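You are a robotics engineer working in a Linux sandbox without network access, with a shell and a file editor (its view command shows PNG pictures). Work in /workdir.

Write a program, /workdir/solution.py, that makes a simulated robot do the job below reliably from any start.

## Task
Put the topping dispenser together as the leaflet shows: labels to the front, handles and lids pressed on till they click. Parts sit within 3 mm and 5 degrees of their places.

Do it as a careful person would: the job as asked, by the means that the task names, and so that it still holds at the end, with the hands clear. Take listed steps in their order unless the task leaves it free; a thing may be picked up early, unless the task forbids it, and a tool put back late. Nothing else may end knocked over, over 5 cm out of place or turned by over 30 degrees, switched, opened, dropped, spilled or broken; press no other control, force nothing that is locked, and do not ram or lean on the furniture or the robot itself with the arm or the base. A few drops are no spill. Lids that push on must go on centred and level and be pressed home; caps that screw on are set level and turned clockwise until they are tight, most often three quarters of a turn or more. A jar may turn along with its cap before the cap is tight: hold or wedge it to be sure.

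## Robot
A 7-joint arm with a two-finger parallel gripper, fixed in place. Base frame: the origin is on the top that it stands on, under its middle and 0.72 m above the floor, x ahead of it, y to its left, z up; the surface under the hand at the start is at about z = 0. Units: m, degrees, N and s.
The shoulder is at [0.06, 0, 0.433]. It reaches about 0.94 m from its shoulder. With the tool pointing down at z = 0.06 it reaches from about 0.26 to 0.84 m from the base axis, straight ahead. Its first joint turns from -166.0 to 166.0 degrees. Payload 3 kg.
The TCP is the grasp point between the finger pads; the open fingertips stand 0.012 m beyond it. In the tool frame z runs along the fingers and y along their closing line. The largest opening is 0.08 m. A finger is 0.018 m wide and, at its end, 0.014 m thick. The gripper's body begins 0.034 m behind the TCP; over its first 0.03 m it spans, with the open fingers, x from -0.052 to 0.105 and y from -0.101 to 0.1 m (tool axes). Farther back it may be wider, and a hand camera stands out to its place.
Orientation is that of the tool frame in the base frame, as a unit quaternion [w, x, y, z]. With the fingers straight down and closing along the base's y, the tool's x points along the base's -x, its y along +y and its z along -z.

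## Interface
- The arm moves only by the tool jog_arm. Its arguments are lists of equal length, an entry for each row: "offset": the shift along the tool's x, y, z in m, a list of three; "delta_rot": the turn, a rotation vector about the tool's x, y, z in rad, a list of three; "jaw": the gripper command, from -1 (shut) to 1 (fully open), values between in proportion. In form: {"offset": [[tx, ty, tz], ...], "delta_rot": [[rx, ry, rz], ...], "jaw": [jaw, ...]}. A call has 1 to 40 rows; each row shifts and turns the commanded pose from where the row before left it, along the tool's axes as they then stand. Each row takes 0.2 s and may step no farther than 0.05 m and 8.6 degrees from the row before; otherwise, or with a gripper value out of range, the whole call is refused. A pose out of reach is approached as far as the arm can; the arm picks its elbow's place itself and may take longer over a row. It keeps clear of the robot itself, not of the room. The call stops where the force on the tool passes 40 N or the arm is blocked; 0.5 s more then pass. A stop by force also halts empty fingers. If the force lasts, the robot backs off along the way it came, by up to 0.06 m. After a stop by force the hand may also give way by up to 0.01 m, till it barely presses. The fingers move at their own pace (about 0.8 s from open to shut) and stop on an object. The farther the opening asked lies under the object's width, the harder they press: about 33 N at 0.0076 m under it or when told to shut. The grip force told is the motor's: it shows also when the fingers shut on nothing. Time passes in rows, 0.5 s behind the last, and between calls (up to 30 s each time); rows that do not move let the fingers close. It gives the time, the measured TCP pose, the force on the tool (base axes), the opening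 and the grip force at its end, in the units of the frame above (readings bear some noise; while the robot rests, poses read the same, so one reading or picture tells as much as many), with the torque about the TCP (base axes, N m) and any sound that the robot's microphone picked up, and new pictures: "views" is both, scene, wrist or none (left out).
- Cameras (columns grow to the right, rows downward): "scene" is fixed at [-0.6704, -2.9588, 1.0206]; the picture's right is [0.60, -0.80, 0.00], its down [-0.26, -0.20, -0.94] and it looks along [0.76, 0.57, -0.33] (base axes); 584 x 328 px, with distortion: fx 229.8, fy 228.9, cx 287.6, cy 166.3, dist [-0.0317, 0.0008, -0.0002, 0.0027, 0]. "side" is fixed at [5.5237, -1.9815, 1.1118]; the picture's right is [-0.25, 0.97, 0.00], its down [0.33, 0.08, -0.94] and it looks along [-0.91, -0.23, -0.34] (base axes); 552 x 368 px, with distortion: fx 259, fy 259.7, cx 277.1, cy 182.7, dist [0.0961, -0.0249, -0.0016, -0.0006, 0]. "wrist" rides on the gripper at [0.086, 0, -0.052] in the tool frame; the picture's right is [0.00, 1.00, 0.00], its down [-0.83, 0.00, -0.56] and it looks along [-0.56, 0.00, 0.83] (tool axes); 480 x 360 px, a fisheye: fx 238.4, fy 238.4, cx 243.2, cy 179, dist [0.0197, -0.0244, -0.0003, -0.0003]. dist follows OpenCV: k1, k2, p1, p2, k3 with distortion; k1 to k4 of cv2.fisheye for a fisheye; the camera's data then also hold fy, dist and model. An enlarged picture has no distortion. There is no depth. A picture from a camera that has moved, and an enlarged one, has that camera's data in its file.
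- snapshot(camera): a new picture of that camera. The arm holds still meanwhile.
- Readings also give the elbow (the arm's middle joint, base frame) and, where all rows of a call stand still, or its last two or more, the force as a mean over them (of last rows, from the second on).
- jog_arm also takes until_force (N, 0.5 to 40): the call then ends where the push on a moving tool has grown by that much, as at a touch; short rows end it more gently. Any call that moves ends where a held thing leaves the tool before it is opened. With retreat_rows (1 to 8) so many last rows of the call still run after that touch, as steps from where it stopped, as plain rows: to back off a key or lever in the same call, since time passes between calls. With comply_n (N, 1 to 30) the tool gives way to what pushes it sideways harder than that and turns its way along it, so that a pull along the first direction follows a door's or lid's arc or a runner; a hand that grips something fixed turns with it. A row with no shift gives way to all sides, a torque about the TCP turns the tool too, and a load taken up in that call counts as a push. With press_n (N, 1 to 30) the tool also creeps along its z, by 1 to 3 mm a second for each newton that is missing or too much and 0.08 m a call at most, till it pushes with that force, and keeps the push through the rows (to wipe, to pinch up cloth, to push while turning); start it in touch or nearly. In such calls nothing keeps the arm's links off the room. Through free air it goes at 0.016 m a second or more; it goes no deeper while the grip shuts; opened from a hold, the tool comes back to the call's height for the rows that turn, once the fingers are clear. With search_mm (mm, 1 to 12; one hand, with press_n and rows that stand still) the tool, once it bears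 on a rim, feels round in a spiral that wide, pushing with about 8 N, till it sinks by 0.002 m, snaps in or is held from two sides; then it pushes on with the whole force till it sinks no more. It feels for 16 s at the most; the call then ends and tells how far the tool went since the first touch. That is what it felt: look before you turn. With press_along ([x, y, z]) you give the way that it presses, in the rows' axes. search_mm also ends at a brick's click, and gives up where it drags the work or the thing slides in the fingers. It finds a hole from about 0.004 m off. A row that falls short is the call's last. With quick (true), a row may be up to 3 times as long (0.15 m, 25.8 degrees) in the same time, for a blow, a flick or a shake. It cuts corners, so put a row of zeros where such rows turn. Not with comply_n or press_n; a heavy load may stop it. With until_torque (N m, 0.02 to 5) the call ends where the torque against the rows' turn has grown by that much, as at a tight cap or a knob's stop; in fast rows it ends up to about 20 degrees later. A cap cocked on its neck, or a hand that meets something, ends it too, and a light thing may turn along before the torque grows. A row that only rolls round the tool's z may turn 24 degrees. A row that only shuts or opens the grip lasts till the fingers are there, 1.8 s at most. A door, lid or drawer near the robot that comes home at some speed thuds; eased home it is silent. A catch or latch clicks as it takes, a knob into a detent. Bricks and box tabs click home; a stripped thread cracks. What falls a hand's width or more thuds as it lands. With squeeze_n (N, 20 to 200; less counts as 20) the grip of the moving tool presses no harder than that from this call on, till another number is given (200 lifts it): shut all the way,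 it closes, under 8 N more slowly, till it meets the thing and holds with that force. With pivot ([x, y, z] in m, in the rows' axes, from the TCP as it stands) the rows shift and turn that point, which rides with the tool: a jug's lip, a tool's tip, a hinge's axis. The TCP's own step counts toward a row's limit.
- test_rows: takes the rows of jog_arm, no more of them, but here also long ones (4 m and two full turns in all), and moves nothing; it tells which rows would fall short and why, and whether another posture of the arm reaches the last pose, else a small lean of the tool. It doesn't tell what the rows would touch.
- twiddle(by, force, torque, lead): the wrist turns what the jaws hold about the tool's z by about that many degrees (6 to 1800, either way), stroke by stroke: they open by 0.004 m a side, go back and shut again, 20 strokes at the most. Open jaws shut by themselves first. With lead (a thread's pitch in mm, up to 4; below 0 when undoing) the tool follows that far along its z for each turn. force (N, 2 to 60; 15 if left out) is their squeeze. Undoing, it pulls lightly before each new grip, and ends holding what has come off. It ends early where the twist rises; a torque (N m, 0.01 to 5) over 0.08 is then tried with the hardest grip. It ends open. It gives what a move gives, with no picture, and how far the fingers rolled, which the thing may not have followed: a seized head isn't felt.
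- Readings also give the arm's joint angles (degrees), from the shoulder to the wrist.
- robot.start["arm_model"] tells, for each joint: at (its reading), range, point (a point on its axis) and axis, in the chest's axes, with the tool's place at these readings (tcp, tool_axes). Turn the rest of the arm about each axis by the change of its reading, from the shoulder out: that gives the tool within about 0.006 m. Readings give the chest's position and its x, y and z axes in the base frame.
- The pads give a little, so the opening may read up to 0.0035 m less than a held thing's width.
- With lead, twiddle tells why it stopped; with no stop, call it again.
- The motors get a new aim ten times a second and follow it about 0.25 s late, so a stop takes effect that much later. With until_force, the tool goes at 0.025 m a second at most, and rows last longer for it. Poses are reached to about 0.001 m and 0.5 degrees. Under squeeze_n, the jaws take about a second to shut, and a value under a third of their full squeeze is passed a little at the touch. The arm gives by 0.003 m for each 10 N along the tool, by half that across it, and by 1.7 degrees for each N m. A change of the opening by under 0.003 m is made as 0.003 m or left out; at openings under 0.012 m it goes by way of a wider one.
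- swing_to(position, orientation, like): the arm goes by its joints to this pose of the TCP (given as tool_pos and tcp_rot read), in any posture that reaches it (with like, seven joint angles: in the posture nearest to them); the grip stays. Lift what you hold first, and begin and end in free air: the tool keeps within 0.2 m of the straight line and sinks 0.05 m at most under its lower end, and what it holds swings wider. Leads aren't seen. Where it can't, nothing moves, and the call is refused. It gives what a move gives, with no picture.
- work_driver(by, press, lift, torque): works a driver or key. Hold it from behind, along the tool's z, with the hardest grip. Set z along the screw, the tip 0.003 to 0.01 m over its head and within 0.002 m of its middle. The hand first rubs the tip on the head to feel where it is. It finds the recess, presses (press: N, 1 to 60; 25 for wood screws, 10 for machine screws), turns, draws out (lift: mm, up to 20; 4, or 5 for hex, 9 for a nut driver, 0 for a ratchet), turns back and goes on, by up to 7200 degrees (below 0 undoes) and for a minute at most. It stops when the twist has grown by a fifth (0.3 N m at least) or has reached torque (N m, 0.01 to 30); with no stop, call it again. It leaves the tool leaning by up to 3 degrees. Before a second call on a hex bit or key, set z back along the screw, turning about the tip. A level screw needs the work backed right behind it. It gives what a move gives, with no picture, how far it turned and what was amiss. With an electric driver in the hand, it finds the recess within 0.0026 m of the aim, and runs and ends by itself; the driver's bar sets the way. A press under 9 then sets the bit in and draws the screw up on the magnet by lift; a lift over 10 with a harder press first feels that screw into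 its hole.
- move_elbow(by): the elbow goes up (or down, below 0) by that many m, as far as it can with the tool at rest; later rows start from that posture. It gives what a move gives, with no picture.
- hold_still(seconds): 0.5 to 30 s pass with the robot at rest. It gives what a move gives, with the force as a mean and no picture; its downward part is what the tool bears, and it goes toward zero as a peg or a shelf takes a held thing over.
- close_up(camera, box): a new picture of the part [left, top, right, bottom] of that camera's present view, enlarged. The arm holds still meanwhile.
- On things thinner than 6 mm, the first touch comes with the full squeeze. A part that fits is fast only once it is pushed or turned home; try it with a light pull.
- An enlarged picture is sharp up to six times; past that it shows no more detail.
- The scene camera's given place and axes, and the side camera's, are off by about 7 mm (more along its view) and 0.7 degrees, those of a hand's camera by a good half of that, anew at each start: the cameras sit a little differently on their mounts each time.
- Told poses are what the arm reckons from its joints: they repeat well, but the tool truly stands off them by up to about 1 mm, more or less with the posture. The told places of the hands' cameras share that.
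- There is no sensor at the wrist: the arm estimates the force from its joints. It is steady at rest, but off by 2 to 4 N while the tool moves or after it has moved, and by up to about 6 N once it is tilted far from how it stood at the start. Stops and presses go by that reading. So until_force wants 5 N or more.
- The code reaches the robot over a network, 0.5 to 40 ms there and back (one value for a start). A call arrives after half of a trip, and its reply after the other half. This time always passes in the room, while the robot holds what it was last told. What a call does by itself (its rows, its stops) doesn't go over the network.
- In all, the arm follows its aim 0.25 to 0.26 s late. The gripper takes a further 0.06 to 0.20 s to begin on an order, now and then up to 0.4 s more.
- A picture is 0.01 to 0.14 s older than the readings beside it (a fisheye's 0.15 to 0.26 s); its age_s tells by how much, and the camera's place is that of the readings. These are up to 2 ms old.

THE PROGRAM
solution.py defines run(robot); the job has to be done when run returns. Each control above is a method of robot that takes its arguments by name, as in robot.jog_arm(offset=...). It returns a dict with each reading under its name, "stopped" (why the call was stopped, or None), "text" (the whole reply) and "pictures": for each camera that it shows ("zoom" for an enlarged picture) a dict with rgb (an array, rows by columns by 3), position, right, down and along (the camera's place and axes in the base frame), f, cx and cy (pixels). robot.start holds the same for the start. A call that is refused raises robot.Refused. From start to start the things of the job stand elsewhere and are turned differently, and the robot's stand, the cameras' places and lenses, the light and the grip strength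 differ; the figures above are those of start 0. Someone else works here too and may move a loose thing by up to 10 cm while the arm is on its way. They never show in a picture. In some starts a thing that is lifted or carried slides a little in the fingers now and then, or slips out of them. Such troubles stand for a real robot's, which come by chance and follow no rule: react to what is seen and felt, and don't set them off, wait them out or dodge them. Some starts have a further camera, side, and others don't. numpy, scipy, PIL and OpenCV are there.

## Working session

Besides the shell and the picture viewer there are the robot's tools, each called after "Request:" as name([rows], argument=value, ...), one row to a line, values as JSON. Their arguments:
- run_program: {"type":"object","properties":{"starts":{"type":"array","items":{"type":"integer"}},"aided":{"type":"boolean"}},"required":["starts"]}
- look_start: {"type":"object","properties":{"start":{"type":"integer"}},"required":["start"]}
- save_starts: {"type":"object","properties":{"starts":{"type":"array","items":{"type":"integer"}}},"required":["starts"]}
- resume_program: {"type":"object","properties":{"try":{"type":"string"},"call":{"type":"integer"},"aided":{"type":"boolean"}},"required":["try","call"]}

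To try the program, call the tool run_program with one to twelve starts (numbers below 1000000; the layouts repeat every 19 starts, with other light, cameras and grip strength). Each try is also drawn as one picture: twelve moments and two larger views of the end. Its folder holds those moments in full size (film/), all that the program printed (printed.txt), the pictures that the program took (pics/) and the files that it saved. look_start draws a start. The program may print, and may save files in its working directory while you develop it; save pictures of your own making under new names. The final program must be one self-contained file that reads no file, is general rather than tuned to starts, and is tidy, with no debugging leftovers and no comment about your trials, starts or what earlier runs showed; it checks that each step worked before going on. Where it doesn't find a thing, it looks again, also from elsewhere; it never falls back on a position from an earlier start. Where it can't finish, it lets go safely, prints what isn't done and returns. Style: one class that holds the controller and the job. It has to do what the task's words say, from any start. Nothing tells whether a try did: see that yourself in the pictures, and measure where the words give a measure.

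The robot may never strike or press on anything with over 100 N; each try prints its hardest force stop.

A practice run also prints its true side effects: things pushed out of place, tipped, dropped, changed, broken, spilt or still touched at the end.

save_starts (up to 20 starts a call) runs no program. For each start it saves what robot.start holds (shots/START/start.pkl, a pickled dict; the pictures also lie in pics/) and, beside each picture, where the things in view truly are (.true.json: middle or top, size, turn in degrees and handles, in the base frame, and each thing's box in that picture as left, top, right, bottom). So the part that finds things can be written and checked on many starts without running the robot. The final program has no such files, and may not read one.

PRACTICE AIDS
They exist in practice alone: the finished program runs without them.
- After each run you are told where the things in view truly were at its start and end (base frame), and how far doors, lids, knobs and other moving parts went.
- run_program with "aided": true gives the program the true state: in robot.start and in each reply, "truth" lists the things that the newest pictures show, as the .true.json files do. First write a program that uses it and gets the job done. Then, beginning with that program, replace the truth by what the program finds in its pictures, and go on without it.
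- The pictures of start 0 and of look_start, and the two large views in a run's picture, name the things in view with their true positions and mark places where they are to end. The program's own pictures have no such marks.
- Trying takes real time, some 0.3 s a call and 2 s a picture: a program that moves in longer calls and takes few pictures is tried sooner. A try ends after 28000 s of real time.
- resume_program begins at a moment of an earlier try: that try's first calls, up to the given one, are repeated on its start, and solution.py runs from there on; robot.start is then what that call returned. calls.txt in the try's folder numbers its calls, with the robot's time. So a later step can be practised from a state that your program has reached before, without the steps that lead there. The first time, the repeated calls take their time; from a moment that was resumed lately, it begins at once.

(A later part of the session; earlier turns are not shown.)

```bash
cd /workdir && ls && wc -l src/*.py && cat src/a_head.py src/b_init.py src/c_geom.py
```

```text
bak
dev
pics
runs
shots
solution.py
src
start0
   66 src/a_head.py
   35 src/b_init.py
  210 src/c_geom.py
  119 src/d_shapes.py
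  114 src/e_fit.py
  145 src/f_find.py
  257 src/g_plan.py
  282 src/h_look.py
  234 src/i_grasp.py
  212 src/j_act.py
 1674 total
"""Assembles the topping dispenser with one arm and its wrist camera."""
import itertools
import re
from types import SimpleNamespace

import cv2
import numpy as np
from scipy import ndimage
from scipy.sparse.csgraph import dijkstra
from scipy.spatial import ConvexHull
from scipy.spatial.distance import cdist
from scipy.spatial.transform import Rotation

MM = 0.001


class DispenserJob:
    """Controller and job. Poses are 4x4 matrices in the base frame, in metres and degrees."""

    CELL = 0.004
    CREEP = 0.015
    BLOCKED = 150
    PLAY = 2.2 * MM
    GIVE = 0.3 * MM
    SIDES = ("left", "right")
    ROUNDS = ((0.36, 0), (0.46, -20), (0.3, 20))
    DOWN = np.diag([-1.0, 1.0, -1.0, 1.0])
    LENS = np.array([[0.0, -0.8270, -0.5622, 0.086],
                     [1.0, 0.0, 0.0, 0.0],
                     [0.0, -0.5622, 0.8270, -0.052],
                     [0.0, 0.0, 0.0, 1.0]])

    # Boxes round each kind of thing: x, y and z limits in mm, and a turn about x in degrees.
    BOUNDS = {
        "stand": [(-105, 105, -40, 63, 0, 105, 0), (-105, 105, -63, 63, 0, 9, 0)],
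        "leaflet": [(-212, 212, -86, -76, -48, 260, -30), (-212, 212, 0, 97, 0, 160, 0)],
        "robot": [(-200, 60, -150, 200, 0, 20, 0), (-160, 68, -105, 105, 0, 100, 0), (-150, 78, -35, 35, 100, 520, 0),
                  (-150, 62, -62, 62, 100, 520, 0), (-150, 35, -90, 90, 100, 520, 0)],
        "chute": [(-28, 28, -28, 28, 28, 84, 0), (-22, 22, -22, 22, 0, 28, 0)],
        "wheel": [(-20, 20, -16, 30, -18, 18, 0), (-6, 6, -39, 39, -6, 6, 0)],
        "handle": [(-16, 16, -10, 10, -16, 16, 0)],
        "hopper": [(-28, 28, -28, 28, 0, 95, 0)],
        "lid": [(-28, 28, -28, 28, 0, 10, 0), (-9, 9, -9, 9, 10, 26, 0)],
    }
    # The parts in the leaflet's order. onto, place (mm), way and depth (mm) tell what each goes onto,
    # where, from which side and how far in. twins gives the axis and the step (degrees) of the turns
    # that leave it the same. patch is the height and radius (mm) of its patch of colour. rests lists
    # which of its directions may point up on the table: the first as it is to be fitted.
    PARTS = {
        "chute": SimpleNamespace(
            colours=("black", "black"), onto="stand", place=(0, 2.65, 77), way=(0, 0, -1), depth=28,
            twins=("z", 180), patch=(48, 34), rests=[(0, 0, 1), (1, 0, 0), (0, 1, 0), (0, 0, -1)]),
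        "wheel": SimpleNamespace(
            colours=("red", "red"), onto="chute", place=(0, -7, 53), way=(0, 0, -1), depth=49,
            twins=("y", 1), patch=(18, 24), rests=[(0, 0, 1)]),
        "handle": SimpleNamespace(
            colours=("white", "white"), onto="wheel", place=(0, -36.3, 0), way=(0, 1, 0), depth=13,
            twins=("y", 1), patch=(12, 17), rests=[(0, 0, 1), (0, -1, 0), (0, 1, 0)]),
        "hopper": SimpleNamespace(
            colours=("green", "orange"), onto="chute", place=(0, 0, 74), way=(0, 0, -1), depth=10,
            twins=("z", 360), patch=(50, 36), rests=[(0, 0, 1), (1, 0, 0), (0, 0, -1)]),
        "lid": SimpleNamespace(
            colours=("black", "black"), onto="hopper", place=(0, 0, 88), way=(0, 0, -1), depth=7,
            twins=("z", 90), patch=(10, 32), rests=[(0, 0, 1), (0, 0, -1), (0.62, 0, -0.78)]),
    }

    def __init__(self, robot):
        self.robot = robot
        self.heard = ""
        self.jaw = 1.0
        self.note(robot.start)
        arm = robot.start["arm_model"]
        chest = np.array(robot.start["chest position"])
        self.joint_points = np.array(arm["point"]) + chest
        self.joint_axes = np.array(arm["axis"]) / np.linalg.norm(arm["axis"], axis=1, keepdims=True)
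        self.joint_zero = np.radians(arm["at"])
        self.joint_range = np.radians(arm["range"])
        self.joint_range[3, 1] += np.radians(7)  # the arm gains this much by swinging its elbow out
        self.tool_zero = self.tool.copy()
        self.shoulder = self.joint_points[1]
        self.wide = self.read_picture(robot.start["pictures"]["wrist"])
        self.mount = np.eye(4)

        self.shapes = self.make_shapes()
        self.stand = self.thing("stand", None, self.shift(z=-1.0))
        self.stand_known = False
        self.things = [self.thing("robot", None, self.shift(*self.shoulder[:2])), self.stand]
        self.held = None
        self.grip = None
        self.width = 0.0
        self.taken_at = None
        self.rounds = itertools.cycle(self.ROUNDS)
        self.colours = self.PARTS["hopper"].colours
        self.table = None

    @staticmethod
    def thing(kind, colour, pose, slot=None):
        """fronts lists the turns about z that may bring its label to the front, failed the grips tried in vain."""
        fronts = [0, 90, 180, 270] if kind == "hopper" else [0]
        return SimpleNamespace(kind=kind, colour=colour, pose=pose, slot=slot, fronts=fronts, failed=[])

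    # ------------------------------------------------------------------ poses

    @staticmethod
    def shift(x=0.0, y=0.0, z=0.0):
        pose = np.eye(4)
        pose[:3, 3] = x, y, z
        return pose

    @staticmethod
    def turn(axis, degrees):
        pose = np.eye(4)
        pose[:3, :3] = Rotation.from_euler(axis, degrees, degrees=True).as_matrix()
        return pose

    @staticmethod
    def screw(step):
        """The pose given by a shift and a rotation vector."""
        pose = np.eye(4)
        pose[:3, :3] = Rotation.from_rotvec(step[3:]).as_matrix()
        pose[:3, 3] = step[:3]
        return pose

    @staticmethod
    def between(a, b):
        """The shift and rotation vector that lead from a to b, in the axes of a."""
        step = np.linalg.solve(a, b)
        return np.r_[step[:3, 3], Rotation.from_matrix(step[:3, :3]).as_rotvec()]

    @classmethod
    def gap(cls, a, b):
        """Distance and angle between two poses."""
        step = cls.between(a, b)
        return np.linalg.norm(step[:3]), np.degrees(np.linalg.norm(step[3:]))

    @staticmethod
    def apply(pose, points):
        return points @ pose[:3, :3].T + pose[:3, 3]

    def tool_pose(self, place, yaw, tilt=0.0):
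        """Fingers down, the camera looking toward yaw; a positive tilt lifts the camera's side."""
        return self.shift(*place) @ self.turn("z", yaw) @ self.DOWN @ self.turn("y", tilt)

    def to_polar(self, pose):
        """Radius, bearing and height about the first joint, the wrist's twist and its lean."""
        x, y = pose[:2, 3] - self.shoulder[:2]
        bearing = np.degrees(np.arctan2(y, x))
        upright = Rotation.from_matrix((pose @ self.DOWN)[:3, :3])
        quat = upright.as_quat()
        yaw = np.degrees(2 * np.arctan2(quat[2], quat[3]))
        lean = (Rotation.from_euler("z", -yaw, degrees=True) * upright).as_rotvec(degrees=True)
        twist = (yaw - bearing + 135) % 360 - 135
        return np.array([np.hypot(x, y), bearing, pose[2, 3], twist, lean[0], lean[1]])

    def from_polar(self, polar):
        radius, bearing, height, twist, lean_x, lean_y = polar
        lean = self.screw(np.radians([0, 0, 0, lean_x, lean_y, 0]))
        return (self.shift(*self.shoulder[:2], height) @ self.turn("z", bearing)
                @ self.shift(radius) @ self.turn("z", twist) @ lean @ self.DOWN)

    # ------------------------------------------------------------- kinematics

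    def forward(self, angles):
        """Tool poses, joint points and joint axes for rows of joint angles in radians."""
        frame = np.tile(np.eye(4), (len(angles), 1, 1))
        points, axes = [], []
        for point, axis, change in zip(self.joint_points, self.joint_axes,
                                       (angles - self.joint_zero).T):
            points.append(frame[:, :3, :3] @ point + frame[:, :3, 3])
            axes.append(frame[:, :3, :3] @ axis)
            joint = np.tile(np.eye(4), (len(angles), 1, 1))
            joint[:, :3, :3] = Rotation.from_rotvec(change[:, None] * axis).as_matrix()
            joint[:, :3, 3] = point - joint[:, :3, :3] @ point
            frame = frame @ joint
        return frame @ self.tool_zero, np.stack(points, 1), np.stack(axes, 1)

    def postures(self, poses):
        """Elbow-up joint angles for the poses, and the room left to the limits (degrees)."""
        poses = np.array(poses)
        polar = np.array([self.to_polar(pose) for pose in poses])
        angles = np.radians(np.tile([0.0, 15, 0, 125, 0, 40, 0], (len(poses), 1)))
        angles[:, 0] = np.radians(polar[:, 1])
        angles[:, 6] = -np.radians(polar[:, 3])
        low, high = self.joint_range.T
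        for index in range(50):
            tool, points, axes = self.forward(angles)
            turn = poses[:, :3, :3] @ tool[:, :3, :3].transpose(0, 2, 1)
            error = np.c_[poses[:, :3, 3] - tool[:, :3, 3],
                          0.3 * Rotation.from_matrix(turn).as_rotvec()]
            jacobian = np.concatenate([np.cross(axes, tool[:, None, :3, 3] - points), 0.3 * axes], 2)
            inverse = jacobian @ np.linalg.inv(jacobian.transpose(0, 2, 1) @ jacobian + 4e-4 * np.eye(6))
            ease = -0.2 * angles * [0, 0, 1, 0, 0.5, 0, 0] * (index < 40)
            error -= np.einsum("nij,ni->nj", jacobian, ease)
            step = np.einsum("nij,nj->ni", inverse, error) + ease
            angles = np.clip(angles + np.clip(step, -0.25, 0.25), low, high)
        room = np.degrees(np.minimum(angles - low, high - angles)) * [1, 1, 1, 2, 1, 1, 0.5]
        room = np.minimum(room.min(1), np.degrees(angles[:, 3]) - 35)
        reached = np.linalg.norm(error, axis=1) < MM
        return angles, np.where(reached, room, -1.0)

    # ----------------------------------------------------------------- motion

    def note(self, reply):
        """Takes in the readings of a reply."""
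        w, x, y, z = reply["tcp_rot"]
        self.reading = reply
        self.tool = self.shift(*reply["tool_pos"])
        self.tool[:3, :3] = Rotation.from_quat([x, y, z, w]).as_matrix()
        self.force = np.array(reply.get("mean force", reply["wrist_force"]))
        self.heard += str(reply.get("heard", ""))
        if "heard" in reply["text"] or reply["stopped"]: self.log("  *", reply.get("heard"), str(reply["stopped"])[:90], self.force)  #D

    def rows(self, path):
        """The rows that lead from the first of the poses through the others."""
        steps = np.array([self.between(a, b) for a, b in zip(path, path[1:])])
        return {"offset": steps[:, :3].tolist(), "delta_rot": steps[:, 3:].tolist(), "jaw": [self.jaw] * len(steps)}

    def jog(self, path, rest=0, **options):
        """Runs through the poses and then rests for some rows. False if the arm was stopped or fell short."""
        path = [self.tool, *path]
        path += path[-1:] * rest
        for first in range(0, len(path) - 1, 40):
            batch = path[first:first + 41]
            self.note(self.robot.jog_arm(**self.rows(batch), **options))
            if self.reading["stopped"] or self.gap(self.tool, batch[-1])[0] > 0.02:
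                if not self.reading["stopped"]: self.log("SHORT", self.gap(self.tool, batch[-1]), self.to_polar(self.tool), self.reading["text"][:200])  #D
                return False
        return True

    def move(self, path, rest=0):
        """Like jog, but a stop is an error."""
        arrived = self.jog(path, rest)
        if self.reading["stopped"]:
            raise RuntimeError("the arm was stopped")
        return arrived

    def line(self, start, goal, step=0.02):
        distance, angle = self.gap(start, goal)
        count = int(max(distance / step, angle / 6)) + 1
        whole = self.between(start, goal)
        return [start @ self.screw(whole * (index + 1) / count) for index in range(count)]

    def arc(self, start, goal, stride=None):
        """A path round the base: rows that start and end gently, or a few long strides."""
        a, b = self.to_polar(start), self.to_polar(goal)
        span = np.abs(b - a)
        length = np.linalg.norm([span[0], np.radians(span[1]) * max(a[0], b[0]), span[2]])
        angle = np.linalg.norm([abs(b[1] + b[3] - a[1] - a[3]), span[4], span[5]])
        count = int(1.6 * max(length / 0.045, angle / 8, span[3] / 12)) + 1
        shares = 0.5 - 0.5 * np.cos(np.pi * np.arange(1, count + 1) / count)
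        if stride:
            shares = np.linspace(0, 1, int(length / stride) + 2)[1:]
        return [self.from_polar(a + (b - a) * share) for share in shares]

    def settle(self, goal, within=0.3 * MM):
        """Steps to the goal until the readings agree with it."""
        for _ in range(4):
            distance, angle = self.gap(self.tool, goal)
            if distance < within and angle < 0.15 + within * 200:
                return True
            self.move(self.line(self.tool, goal), rest=3)
        return self.gap(self.tool, goal)[0] < within + MM

    def set_jaw(self, opening):
        """Opens or shuts the fingers to an opening in metres."""
        self.jaw = float(np.clip(opening / 0.04 - 1, -1, 1))
        self.jog([], rest=4)

    # --------------------------------------------------------------- pictures

    def read_picture(self, picture):
        pose = self.shift(*picture["position"])
        axes = np.column_stack([picture["right"], picture["down"], picture["along"]])
        pose[:3, :3] = Rotation.from_matrix(axes).as_matrix()
        return SimpleNamespace(rgb=picture["rgb"], told=pose, f=picture["f"],
                               centre=np.array([picture["cx"], picture["cy"]]) - 0.5,
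                               dist=picture["dist"] if picture.get("model") == "fisheye" else None,
                               tool=self.tool.copy(), opening=self.reading["grip_width"])

    def snapshot(self):
        return self.read_picture(self.robot.snapshot(camera="wrist")["pictures"]["wrist"])

    def close_up(self, points):
        """An enlarged picture that holds the points."""
        wide = SimpleNamespace(**{**vars(self.wide), "told": self.tool @ self.LENS})
        pixels = self.project(wide, points)
        size = np.array(self.wide.rgb.shape[1::-1])
        low, high = np.clip(pixels.min(0), 0, size), np.clip(pixels.max(0), 0, size)
        half = np.clip((high - low) / 2, 38, 150)
        middle = np.clip((low + high) / 2, half, size - half)
        box = [int(value) for value in (*(middle - half), *(middle + half))]
        return self.coarser(self.read_picture(self.robot.close_up(camera="wrist", box=box)["pictures"]["zoom"]), points)

    def coarser(self, view, points):
        """The view with no more pixels for each millimetre than the shapes are true to."""
        factor = 4.0 / MM * np.linalg.norm(points.mean(0) - self.eye(view)) / view.f
        if factor < 0.95:
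            view.rgb = cv2.resize(view.rgb, None, fx=factor, fy=factor, interpolation=cv2.INTER_AREA)
            view.f, view.centre = view.f * factor, (view.centre + 0.5) * factor - 0.5
        return view

    def project(self, view, points):
        camera = view.told @ self.mount
        local = (points - camera[:3, 3]) @ camera[:3, :3]
        if view.dist is None:
            return view.centre + view.f * local[..., :2] / np.maximum(local[..., 2:], 1e-3)
        radius = np.linalg.norm(local[..., :2], axis=-1, keepdims=True) + 1e-9
        angle = np.minimum(np.arctan2(radius, local[..., 2:]), 1.4)
        bent = angle * np.polyval([*view.dist[::-1], 1], angle ** 2)
        return view.centre + view.f * bent * local[..., :2] / radius
```

```bash
cd /workdir && cat src/d_shapes.py src/e_fit.py
```

```text
    # ----------------------------------------------------------------- shapes

    @staticmethod
    def block(xs, ys, zs):
        return np.array(list(itertools.product(xs, ys, zs)), float)

    @staticmethod
    def lathe(profile, axis=2, sides=24, at=(0, 0, 0)):
        """Corners of a round solid with the profile [(place along the axis, radius), ...]."""
        angles = np.arange(sides) * 2 * np.pi / sides
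        rings = np.array([[radius * np.cos(angle), radius * np.sin(angle), place]
                          for place, radius in profile for angle in angles])
        return np.roll(rings, axis + 1, 1) + at

    @classmethod
    def tube(cls, outer, inner, zs):
        """The four walls of a square tube."""
        walls = [cls.block(xs, (-outer, outer), zs) for xs in ((-outer, -inner), (inner, outer))]
        return walls + [cls.block((-inner, inner), ys, zs) for ys in ((-outer, -inner), (inner, outer))]

    @staticmethod
    def make_shape(solids, spacing, inner=1.0):
        """Faces and edge samples of a union of convex solids whose corners are given in mm.

        inner is the trust in those edges that are seen against the shape itself.
        """
        hulls = [ConvexHull(corners * MM) for corners in solids]
        faces = [np.unique(hull.equations.round(7), axis=0) for hull in hulls]
        rows = []
        for hull in hulls:
            for facet, corner in np.argwhere(hull.neighbors > np.arange(hull.nsimplex)[:, None]):
                normals = hull.equations[[facet, hull.neighbors[facet, corner]], :3]
                a, b = hull.points[np.delete(hull.simplices[facet], corner)]
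                length = np.linalg.norm(b - a)
                count = max(1, round(length / (spacing * MM)))
                if normals[0] @ normals[1] < 0.9999:
                    rows += [[*(a + (b - a) * (index + 0.5) / count), *((b - a) / length),
                              *normals.ravel(), length / count] for index in range(count)]
        rows = np.array(rows)
        for shares in ((1, 1), (1, -0.6), (-0.6, 1)):
            probes = rows[:, :3] + 0.1 * MM * (shares[0] * rows[:, 6:9] + shares[1] * rows[:, 9:12])
            buried = [(probes @ face[:, :3].T + face[:, 3]).max(1) < -1e-6 for face in faces]
            rows = rows[~np.any(buried, 0)]
        corners = np.vstack(solids) * MM
        return SimpleNamespace(faces=faces, points=rows[:, :3], tangents=rows[:, 3:6],
                               normals=rows[:, 6:12].reshape(-1, 2, 3), lengths=rows[:, 12],
                               corners=corners[ConvexHull(corners).vertices], inner=inner,
                               middle=(corners.min(0) + corners.max(0)) / 2)

    def make_shapes(self):
        """The things, turned as in the finished dispenser, whose front is toward -y."""
        block, lathe, tube = self.block, self.lathe, self.tube
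        plate = (97.3, 104.5)
        stand = [block((-105, 105), (-63, 63), (0.8, 8)), block((-105, 105), (55, 63), (8, 97.3)),
                 block((-105, 105), (-37.5, -19.8), plate), block((-105, 105), (25.1, 63), plate)]
        stand += [block(xs, (-19.8, 25.1), plate) for xs in ((-105, -72.5), (-27.5, 27.5), (72.5, 105))]
        stand += [block((x - 30, x + 30), (-39.7, -37.5), (82.3, 104.5)) for x in (-50, 50)]
        stand += [lathe([(8, 36), (9, 36)], sides=48, at=(x, -5, 0)) for x in (-50, 50)]
        chute = tube(28, 25, (29, 49)) + [block(xs, (-28, 28), (49, 83.8)) for xs in ((-28, -25), (25, 28))]
        chute += [np.array([[sx * x, sy * y, z] for y in (25, 28) for x, z in
                            ((25, 49), (4.4, 49), (4.4, 80.8), (7.2, 83.8), (25, 83.8))])
                  for sx in (-1, 1) for sy in (-1, 1)]
        chute += [np.vstack([block((-22, 22), (-22, 22), (18, 28)), block((-16, 16), (-16, 16), [0])]),
                  block((-28, 28), (-28, 28), (28, 29))]
        vane = block((0, 20), (-15.6, 29.5), (-0.8, 0.8))
        wheel = [self.apply(self.turn("y", angle), vane) for angle in range(0, 360, 60)]
        wheel += [lathe(profile, 1, 16) for profile in (
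            [(-39, 3), (-38, 4), (38, 4), (39, 3)], [(-26.1, 6.5), (-23.2, 6.5)], [(-15.6, 7), (29.5, 7)])]
        hopper = tube(28, 25, (11, 95)) + [block((-24.8, 24.8), (-24.8, 24.8), (0, 10)),
                                           block((-28, 28), (-28, 28), (10, 11))]
        lid = [block((-27.75, 27.75), (-27.75, 27.75), (6.4, 10.1)), block((-24.1, 24.1), (-24.1, 24.1), (0, 6.4)),
               lathe([(10.1, 9.2), (23.9, 9.2), (25.3, 7.2)])]
        handle, core = (self.make_shape([lathe([(-9.9, 14), (-8, 16.1), (end, 16.1)], 1, 32)], 4) for end in (9.9, 7.7))
        bore = self.make_shape([lathe([(y - 0.1, radius), (y, radius)], 1, 16) for y, radius in ((9.9, 5.9), (8, 4.15))], 4)
        for key in ("points", "tangents", "normals", "lengths"):
            setattr(handle, key, np.concatenate([getattr(handle, key), getattr(bore, key)]))
        handle.faces = core.faces
        leaflet = [np.vstack([block((-210, 210), (-96, -94), [0]), block((-210, 210), (56, 58), [265])])]
        return {"leaflet": self.make_shape(leaflet, 10),
                "stand": self.make_shape(stand, 6), "chute": self.make_shape(chute, 3),
                "wheel": self.make_shape(wheel, 3, 0.4), "hopper": self.make_shape(hopper, 3),
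                "lid": self.make_shape(lid, 3, 0.25), "handle": handle}

    def blocked(self, shape, pose, points, eye):
        """Which of the points the shape hides from the eye."""
        back = np.linalg.inv(pose)
        points, eye = self.apply(back, points), self.apply(back, eye)
        hidden = np.zeros(len(points), bool)
        for face in shape.faces:
            near = points @ face[:, :3].T + face[:, 3] + 0.05 * MM
            far = face[:, :3] @ eye + face[:, 3] + 0.05 * MM
            share = near / np.where(near == far, 1e-12, near - far)
            enter = np.where(near > 0, np.where(far > 0, 2, share), 0).max(1)
            hidden |= enter < np.where(far > 0, share, 1).min(1, where=near <= 0, initial=1)
        return hidden

    @staticmethod
    def hand_boxes(opening):
        """The hand as boxes (x, y and z limits in mm, tool frame); the first six are its fingers."""
        gap = opening / MM / 2
        fingers = [((-half, half), sorted((side * gap, side * (gap + thick))), zs) for side in (-1, 1)
                   for half, thick, zs in ((9.5, 15, (-4.5, 12)), (10.5, 22, (-14, -4.5)), (11, 27, (-34, -14)))]
        return np.array(fingers + [
            ((-22, 22), (-101, 101), (-60, -34)), ((-32, 32), (-101, 101), (-110, -55)),
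            ((-52, -28), (-25, 25), (-85, -40)), ((-48, 48), (-48, 48), (-260, -110)),
            ((30, 90), (-15, 15), (-110, -60)), ((68, 105), (-22, 22), (-75, -34))], float)

    def hand(self, view):
        """The fingers and the hand's body as a screen in the view."""
        if not hasattr(view, "hand"):
            gap = view.opening / MM / 2
            outlines = ([(0, 11.5), (15, 11.5), (0, -5), (15, -5)], [(8, -4.5), (17.5, -4.5), (16.5, -22), (26.5, -21)],
                        [(10.5, -21), (26.5, -21), (8.5, -34), (26.5, -34)])
            solids = [np.array([[x, side * (gap + y), z] for x in (-9.5, 9.5) for y, z in outline])
                      for side in (-1, 1) for outline in outlines]
            solids += [self.block(*box) for box in self.hand_boxes(0)[6:8]]
            view.hand = [(self.make_shape(solids, 100), view.tool)]
        return view.hand

    # ------------------------------------------------------------ model fitting

    def eye(self, view):
        return (view.told @ self.mount)[:3, 3]

    @staticmethod
    def in_frame(view, pixels, border=3):
        inside = ((pixels > border) & (pixels < np.array(view.rgb.shape[1::-1]) - border - 1)).all(-1)
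        return inside if view.dist is None else inside & (np.linalg.norm(pixels - view.centre, axis=-1) < 1.1 * view.f)

    @staticmethod
    def sample(image, pixels):
        flat = np.asarray(pixels, np.float32).reshape(len(pixels), -1, 2)
        values = cv2.remap(image, flat, None, cv2.INTER_LINEAR, borderMode=cv2.BORDER_REPLICATE)
        return values.reshape(pixels.shape[:-1] + image.shape[2:])

    @staticmethod
    def tones(view):
        """The picture, smoothed and with its dark tones lifted."""
        if not hasattr(view, "tones"):
            view.tones = cv2.GaussianBlur((view.rgb.astype(np.float32) / 255 + 0.02) ** 0.7, (0, 0), 0.8)
        return view.tones

    def hidden(self, view, points, screens):
        """Which of the points lie outside the picture or behind one of the (shape, pose) screens."""
        hidden = ~self.in_frame(view, self.project(view, points))
        for shape, pose in screens:
            hidden[~hidden] = self.blocked(shape, pose, points[~hidden], self.eye(view))
        return hidden

    def edges(self, view, shape, pose, screens=()):
        """The edge samples in view: their indices, their normals in the picture and their weights."""
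        eye = self.apply(np.linalg.inv(pose), self.eye(view))
        rays = eye - shape.points
        rays /= np.linalg.norm(rays, axis=1, keepdims=True)
        facing = np.einsum("nkj,nj->nk", shape.normals, rays)
        outline = (facing > 0).sum(1) == 1
        crease = (facing > 0.1).all(1) & (np.prod(shape.normals, 1).sum(1) < 0.85)
        index = np.flatnonzero(outline | crease)
        index = index[~self.hidden(view, self.apply(pose, shape.points[index]), [(shape, pose), *screens])]
        ends = [self.project(view, self.apply(pose, shape.points[index] + way * shape.tangents[index]))
                for way in (-MM / 2, MM / 2)]
        along = ends[1] - ends[0]
        scale = np.linalg.norm(along, axis=1) + 1e-9
        weights = shape.lengths[index] / MM * scale * np.where(outline[index], 1, 0.5)
        if shape.inner < 1:
            beside = shape.points[index] + 0.4 * MM * shape.normals[index].sum(1)
            weights[self.blocked(shape, np.eye(4), 3 * beside - 2 * eye, eye)] *= shape.inner
        return index, along[:, ::-1] * [1, -1] / scale[:, None], weights

    def find_edges(self, view, pixels, normals, reach):
        """For each pixel, how far along its normal the picture has an edge, and how clear that is."""
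        steps = np.arange(-np.ceil(1.5 * reach) - 2, np.ceil(1.5 * reach) + 3)
        line = pixels[:, None] + steps[:, None] * normals[:, None]
        side = (normals[:, ::-1] * [1, -1])[:, None]
        profile = sum(self.sample(self.tones(view), line + way * side) for way in (-2, 0, 2)) / 3
        slope = np.linalg.norm(profile[:, 2:] - profile[:, :-2], axis=2)
        before, middle, after = slope[:, :-2], slope[:, 1:-1], slope[:, 2:]
        places = steps[2:-2] + 0.5 * (before - after) / np.minimum(before - 2 * middle + after, -1e-9)
        clarity = np.where((middle >= before) & (middle > after), middle ** 2 / (middle ** 2 + 0.04 ** 2), 0)
        best = np.argmax(clarity * middle ** 0.25 * np.exp(-0.5 * np.minimum((places / reach) ** 2, 50)), 1)
        rows = np.arange(len(pixels))
        return np.where(clarity[rows, best] > 0, places[rows, best], 0), clarity[rows, best]

    def fit(self, shape, pose, views, spread, screens=(), reach=(8, 5, 3, 2, 1.5, 1.5), axes=None,
            mount_spread=None, start=None):
        """Fits the pose to the edges in the views; returns it and the share of its edges that agree.

        spread tells how far it may shift (mm) and turn (degrees) about its middle in the given axes.
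        With mount_spread, the camera's place on the hand is fitted too.
        """
        frame = self.shift(*self.apply(pose, shape.middle))
        frame[:3, :3] = np.eye(3) if axes is None else axes[:3, :3]
        local, mount = np.linalg.solve(frame, pose), self.mount
        units = np.tile(np.repeat([MM, np.radians(1)], 3), 2)
        spread = np.r_[spread, np.zeros(6) if mount_spread is None else mount_spread] * units
        free = np.flatnonzero(spread)

        def place(state):
            self.mount = mount @ self.screw(state[6:])
            return frame @ self.screw(state[:6]) @ local

        def pixels(state, view, index):
            return self.project(view, self.apply(place(state), shape.points[index]))

        state, agree, total = np.zeros(12), 0.0, 0.0
        if start is not None:
            state[free] = self.between(frame, start @ np.linalg.inv(local))[free]
        for width in reach:
            slopes, misses, weights, agree, total = [], [], [], 0.0, 0.0
            for view in views:
                index, normals, weight = self.edges(view, shape, place(state), [*screens, *self.hand(view)])
                if len(index) == 0:
                    continue
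                base = pixels(state, view, index)
                miss, clarity = self.find_edges(view, base, normals, width)
                slopes.append(np.stack([((pixels(state + 1e-5 * np.eye(12)[k], view, index) - base) * normals).sum(1)
                                        for k in free], 1) / 1e-5)
                misses.append(miss)
                pixel = np.linalg.norm(frame[:3, 3] - self.eye(view)) / view.f / MM
                weights.append(weight * clarity * (0.1 if mount_spread is None else min(1, 300 * pixel ** 2 / weight.sum())))
                agree += weight @ (clarity / (1 + (miss / 1.4) ** 4))
                total += weight.sum()
            if not slopes:
                break
            slope, miss, weight = np.vstack(slopes), np.concatenate(misses), np.concatenate(weights)
            step = np.zeros(len(free))
            for _ in range(4):
                robust = weight / (1 + ((miss - slope @ step) / (0.4 * width)) ** 2) ** 2 / (0.4 * width) ** 2
                step = np.linalg.solve(slope.T * robust @ slope + np.diag(spread[free] ** -2.0),
                                       slope.T * robust @ miss - state[free] / spread[free] ** 2)
            state[free] += step
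        return place(state), agree / max(total, 1e-9)
```

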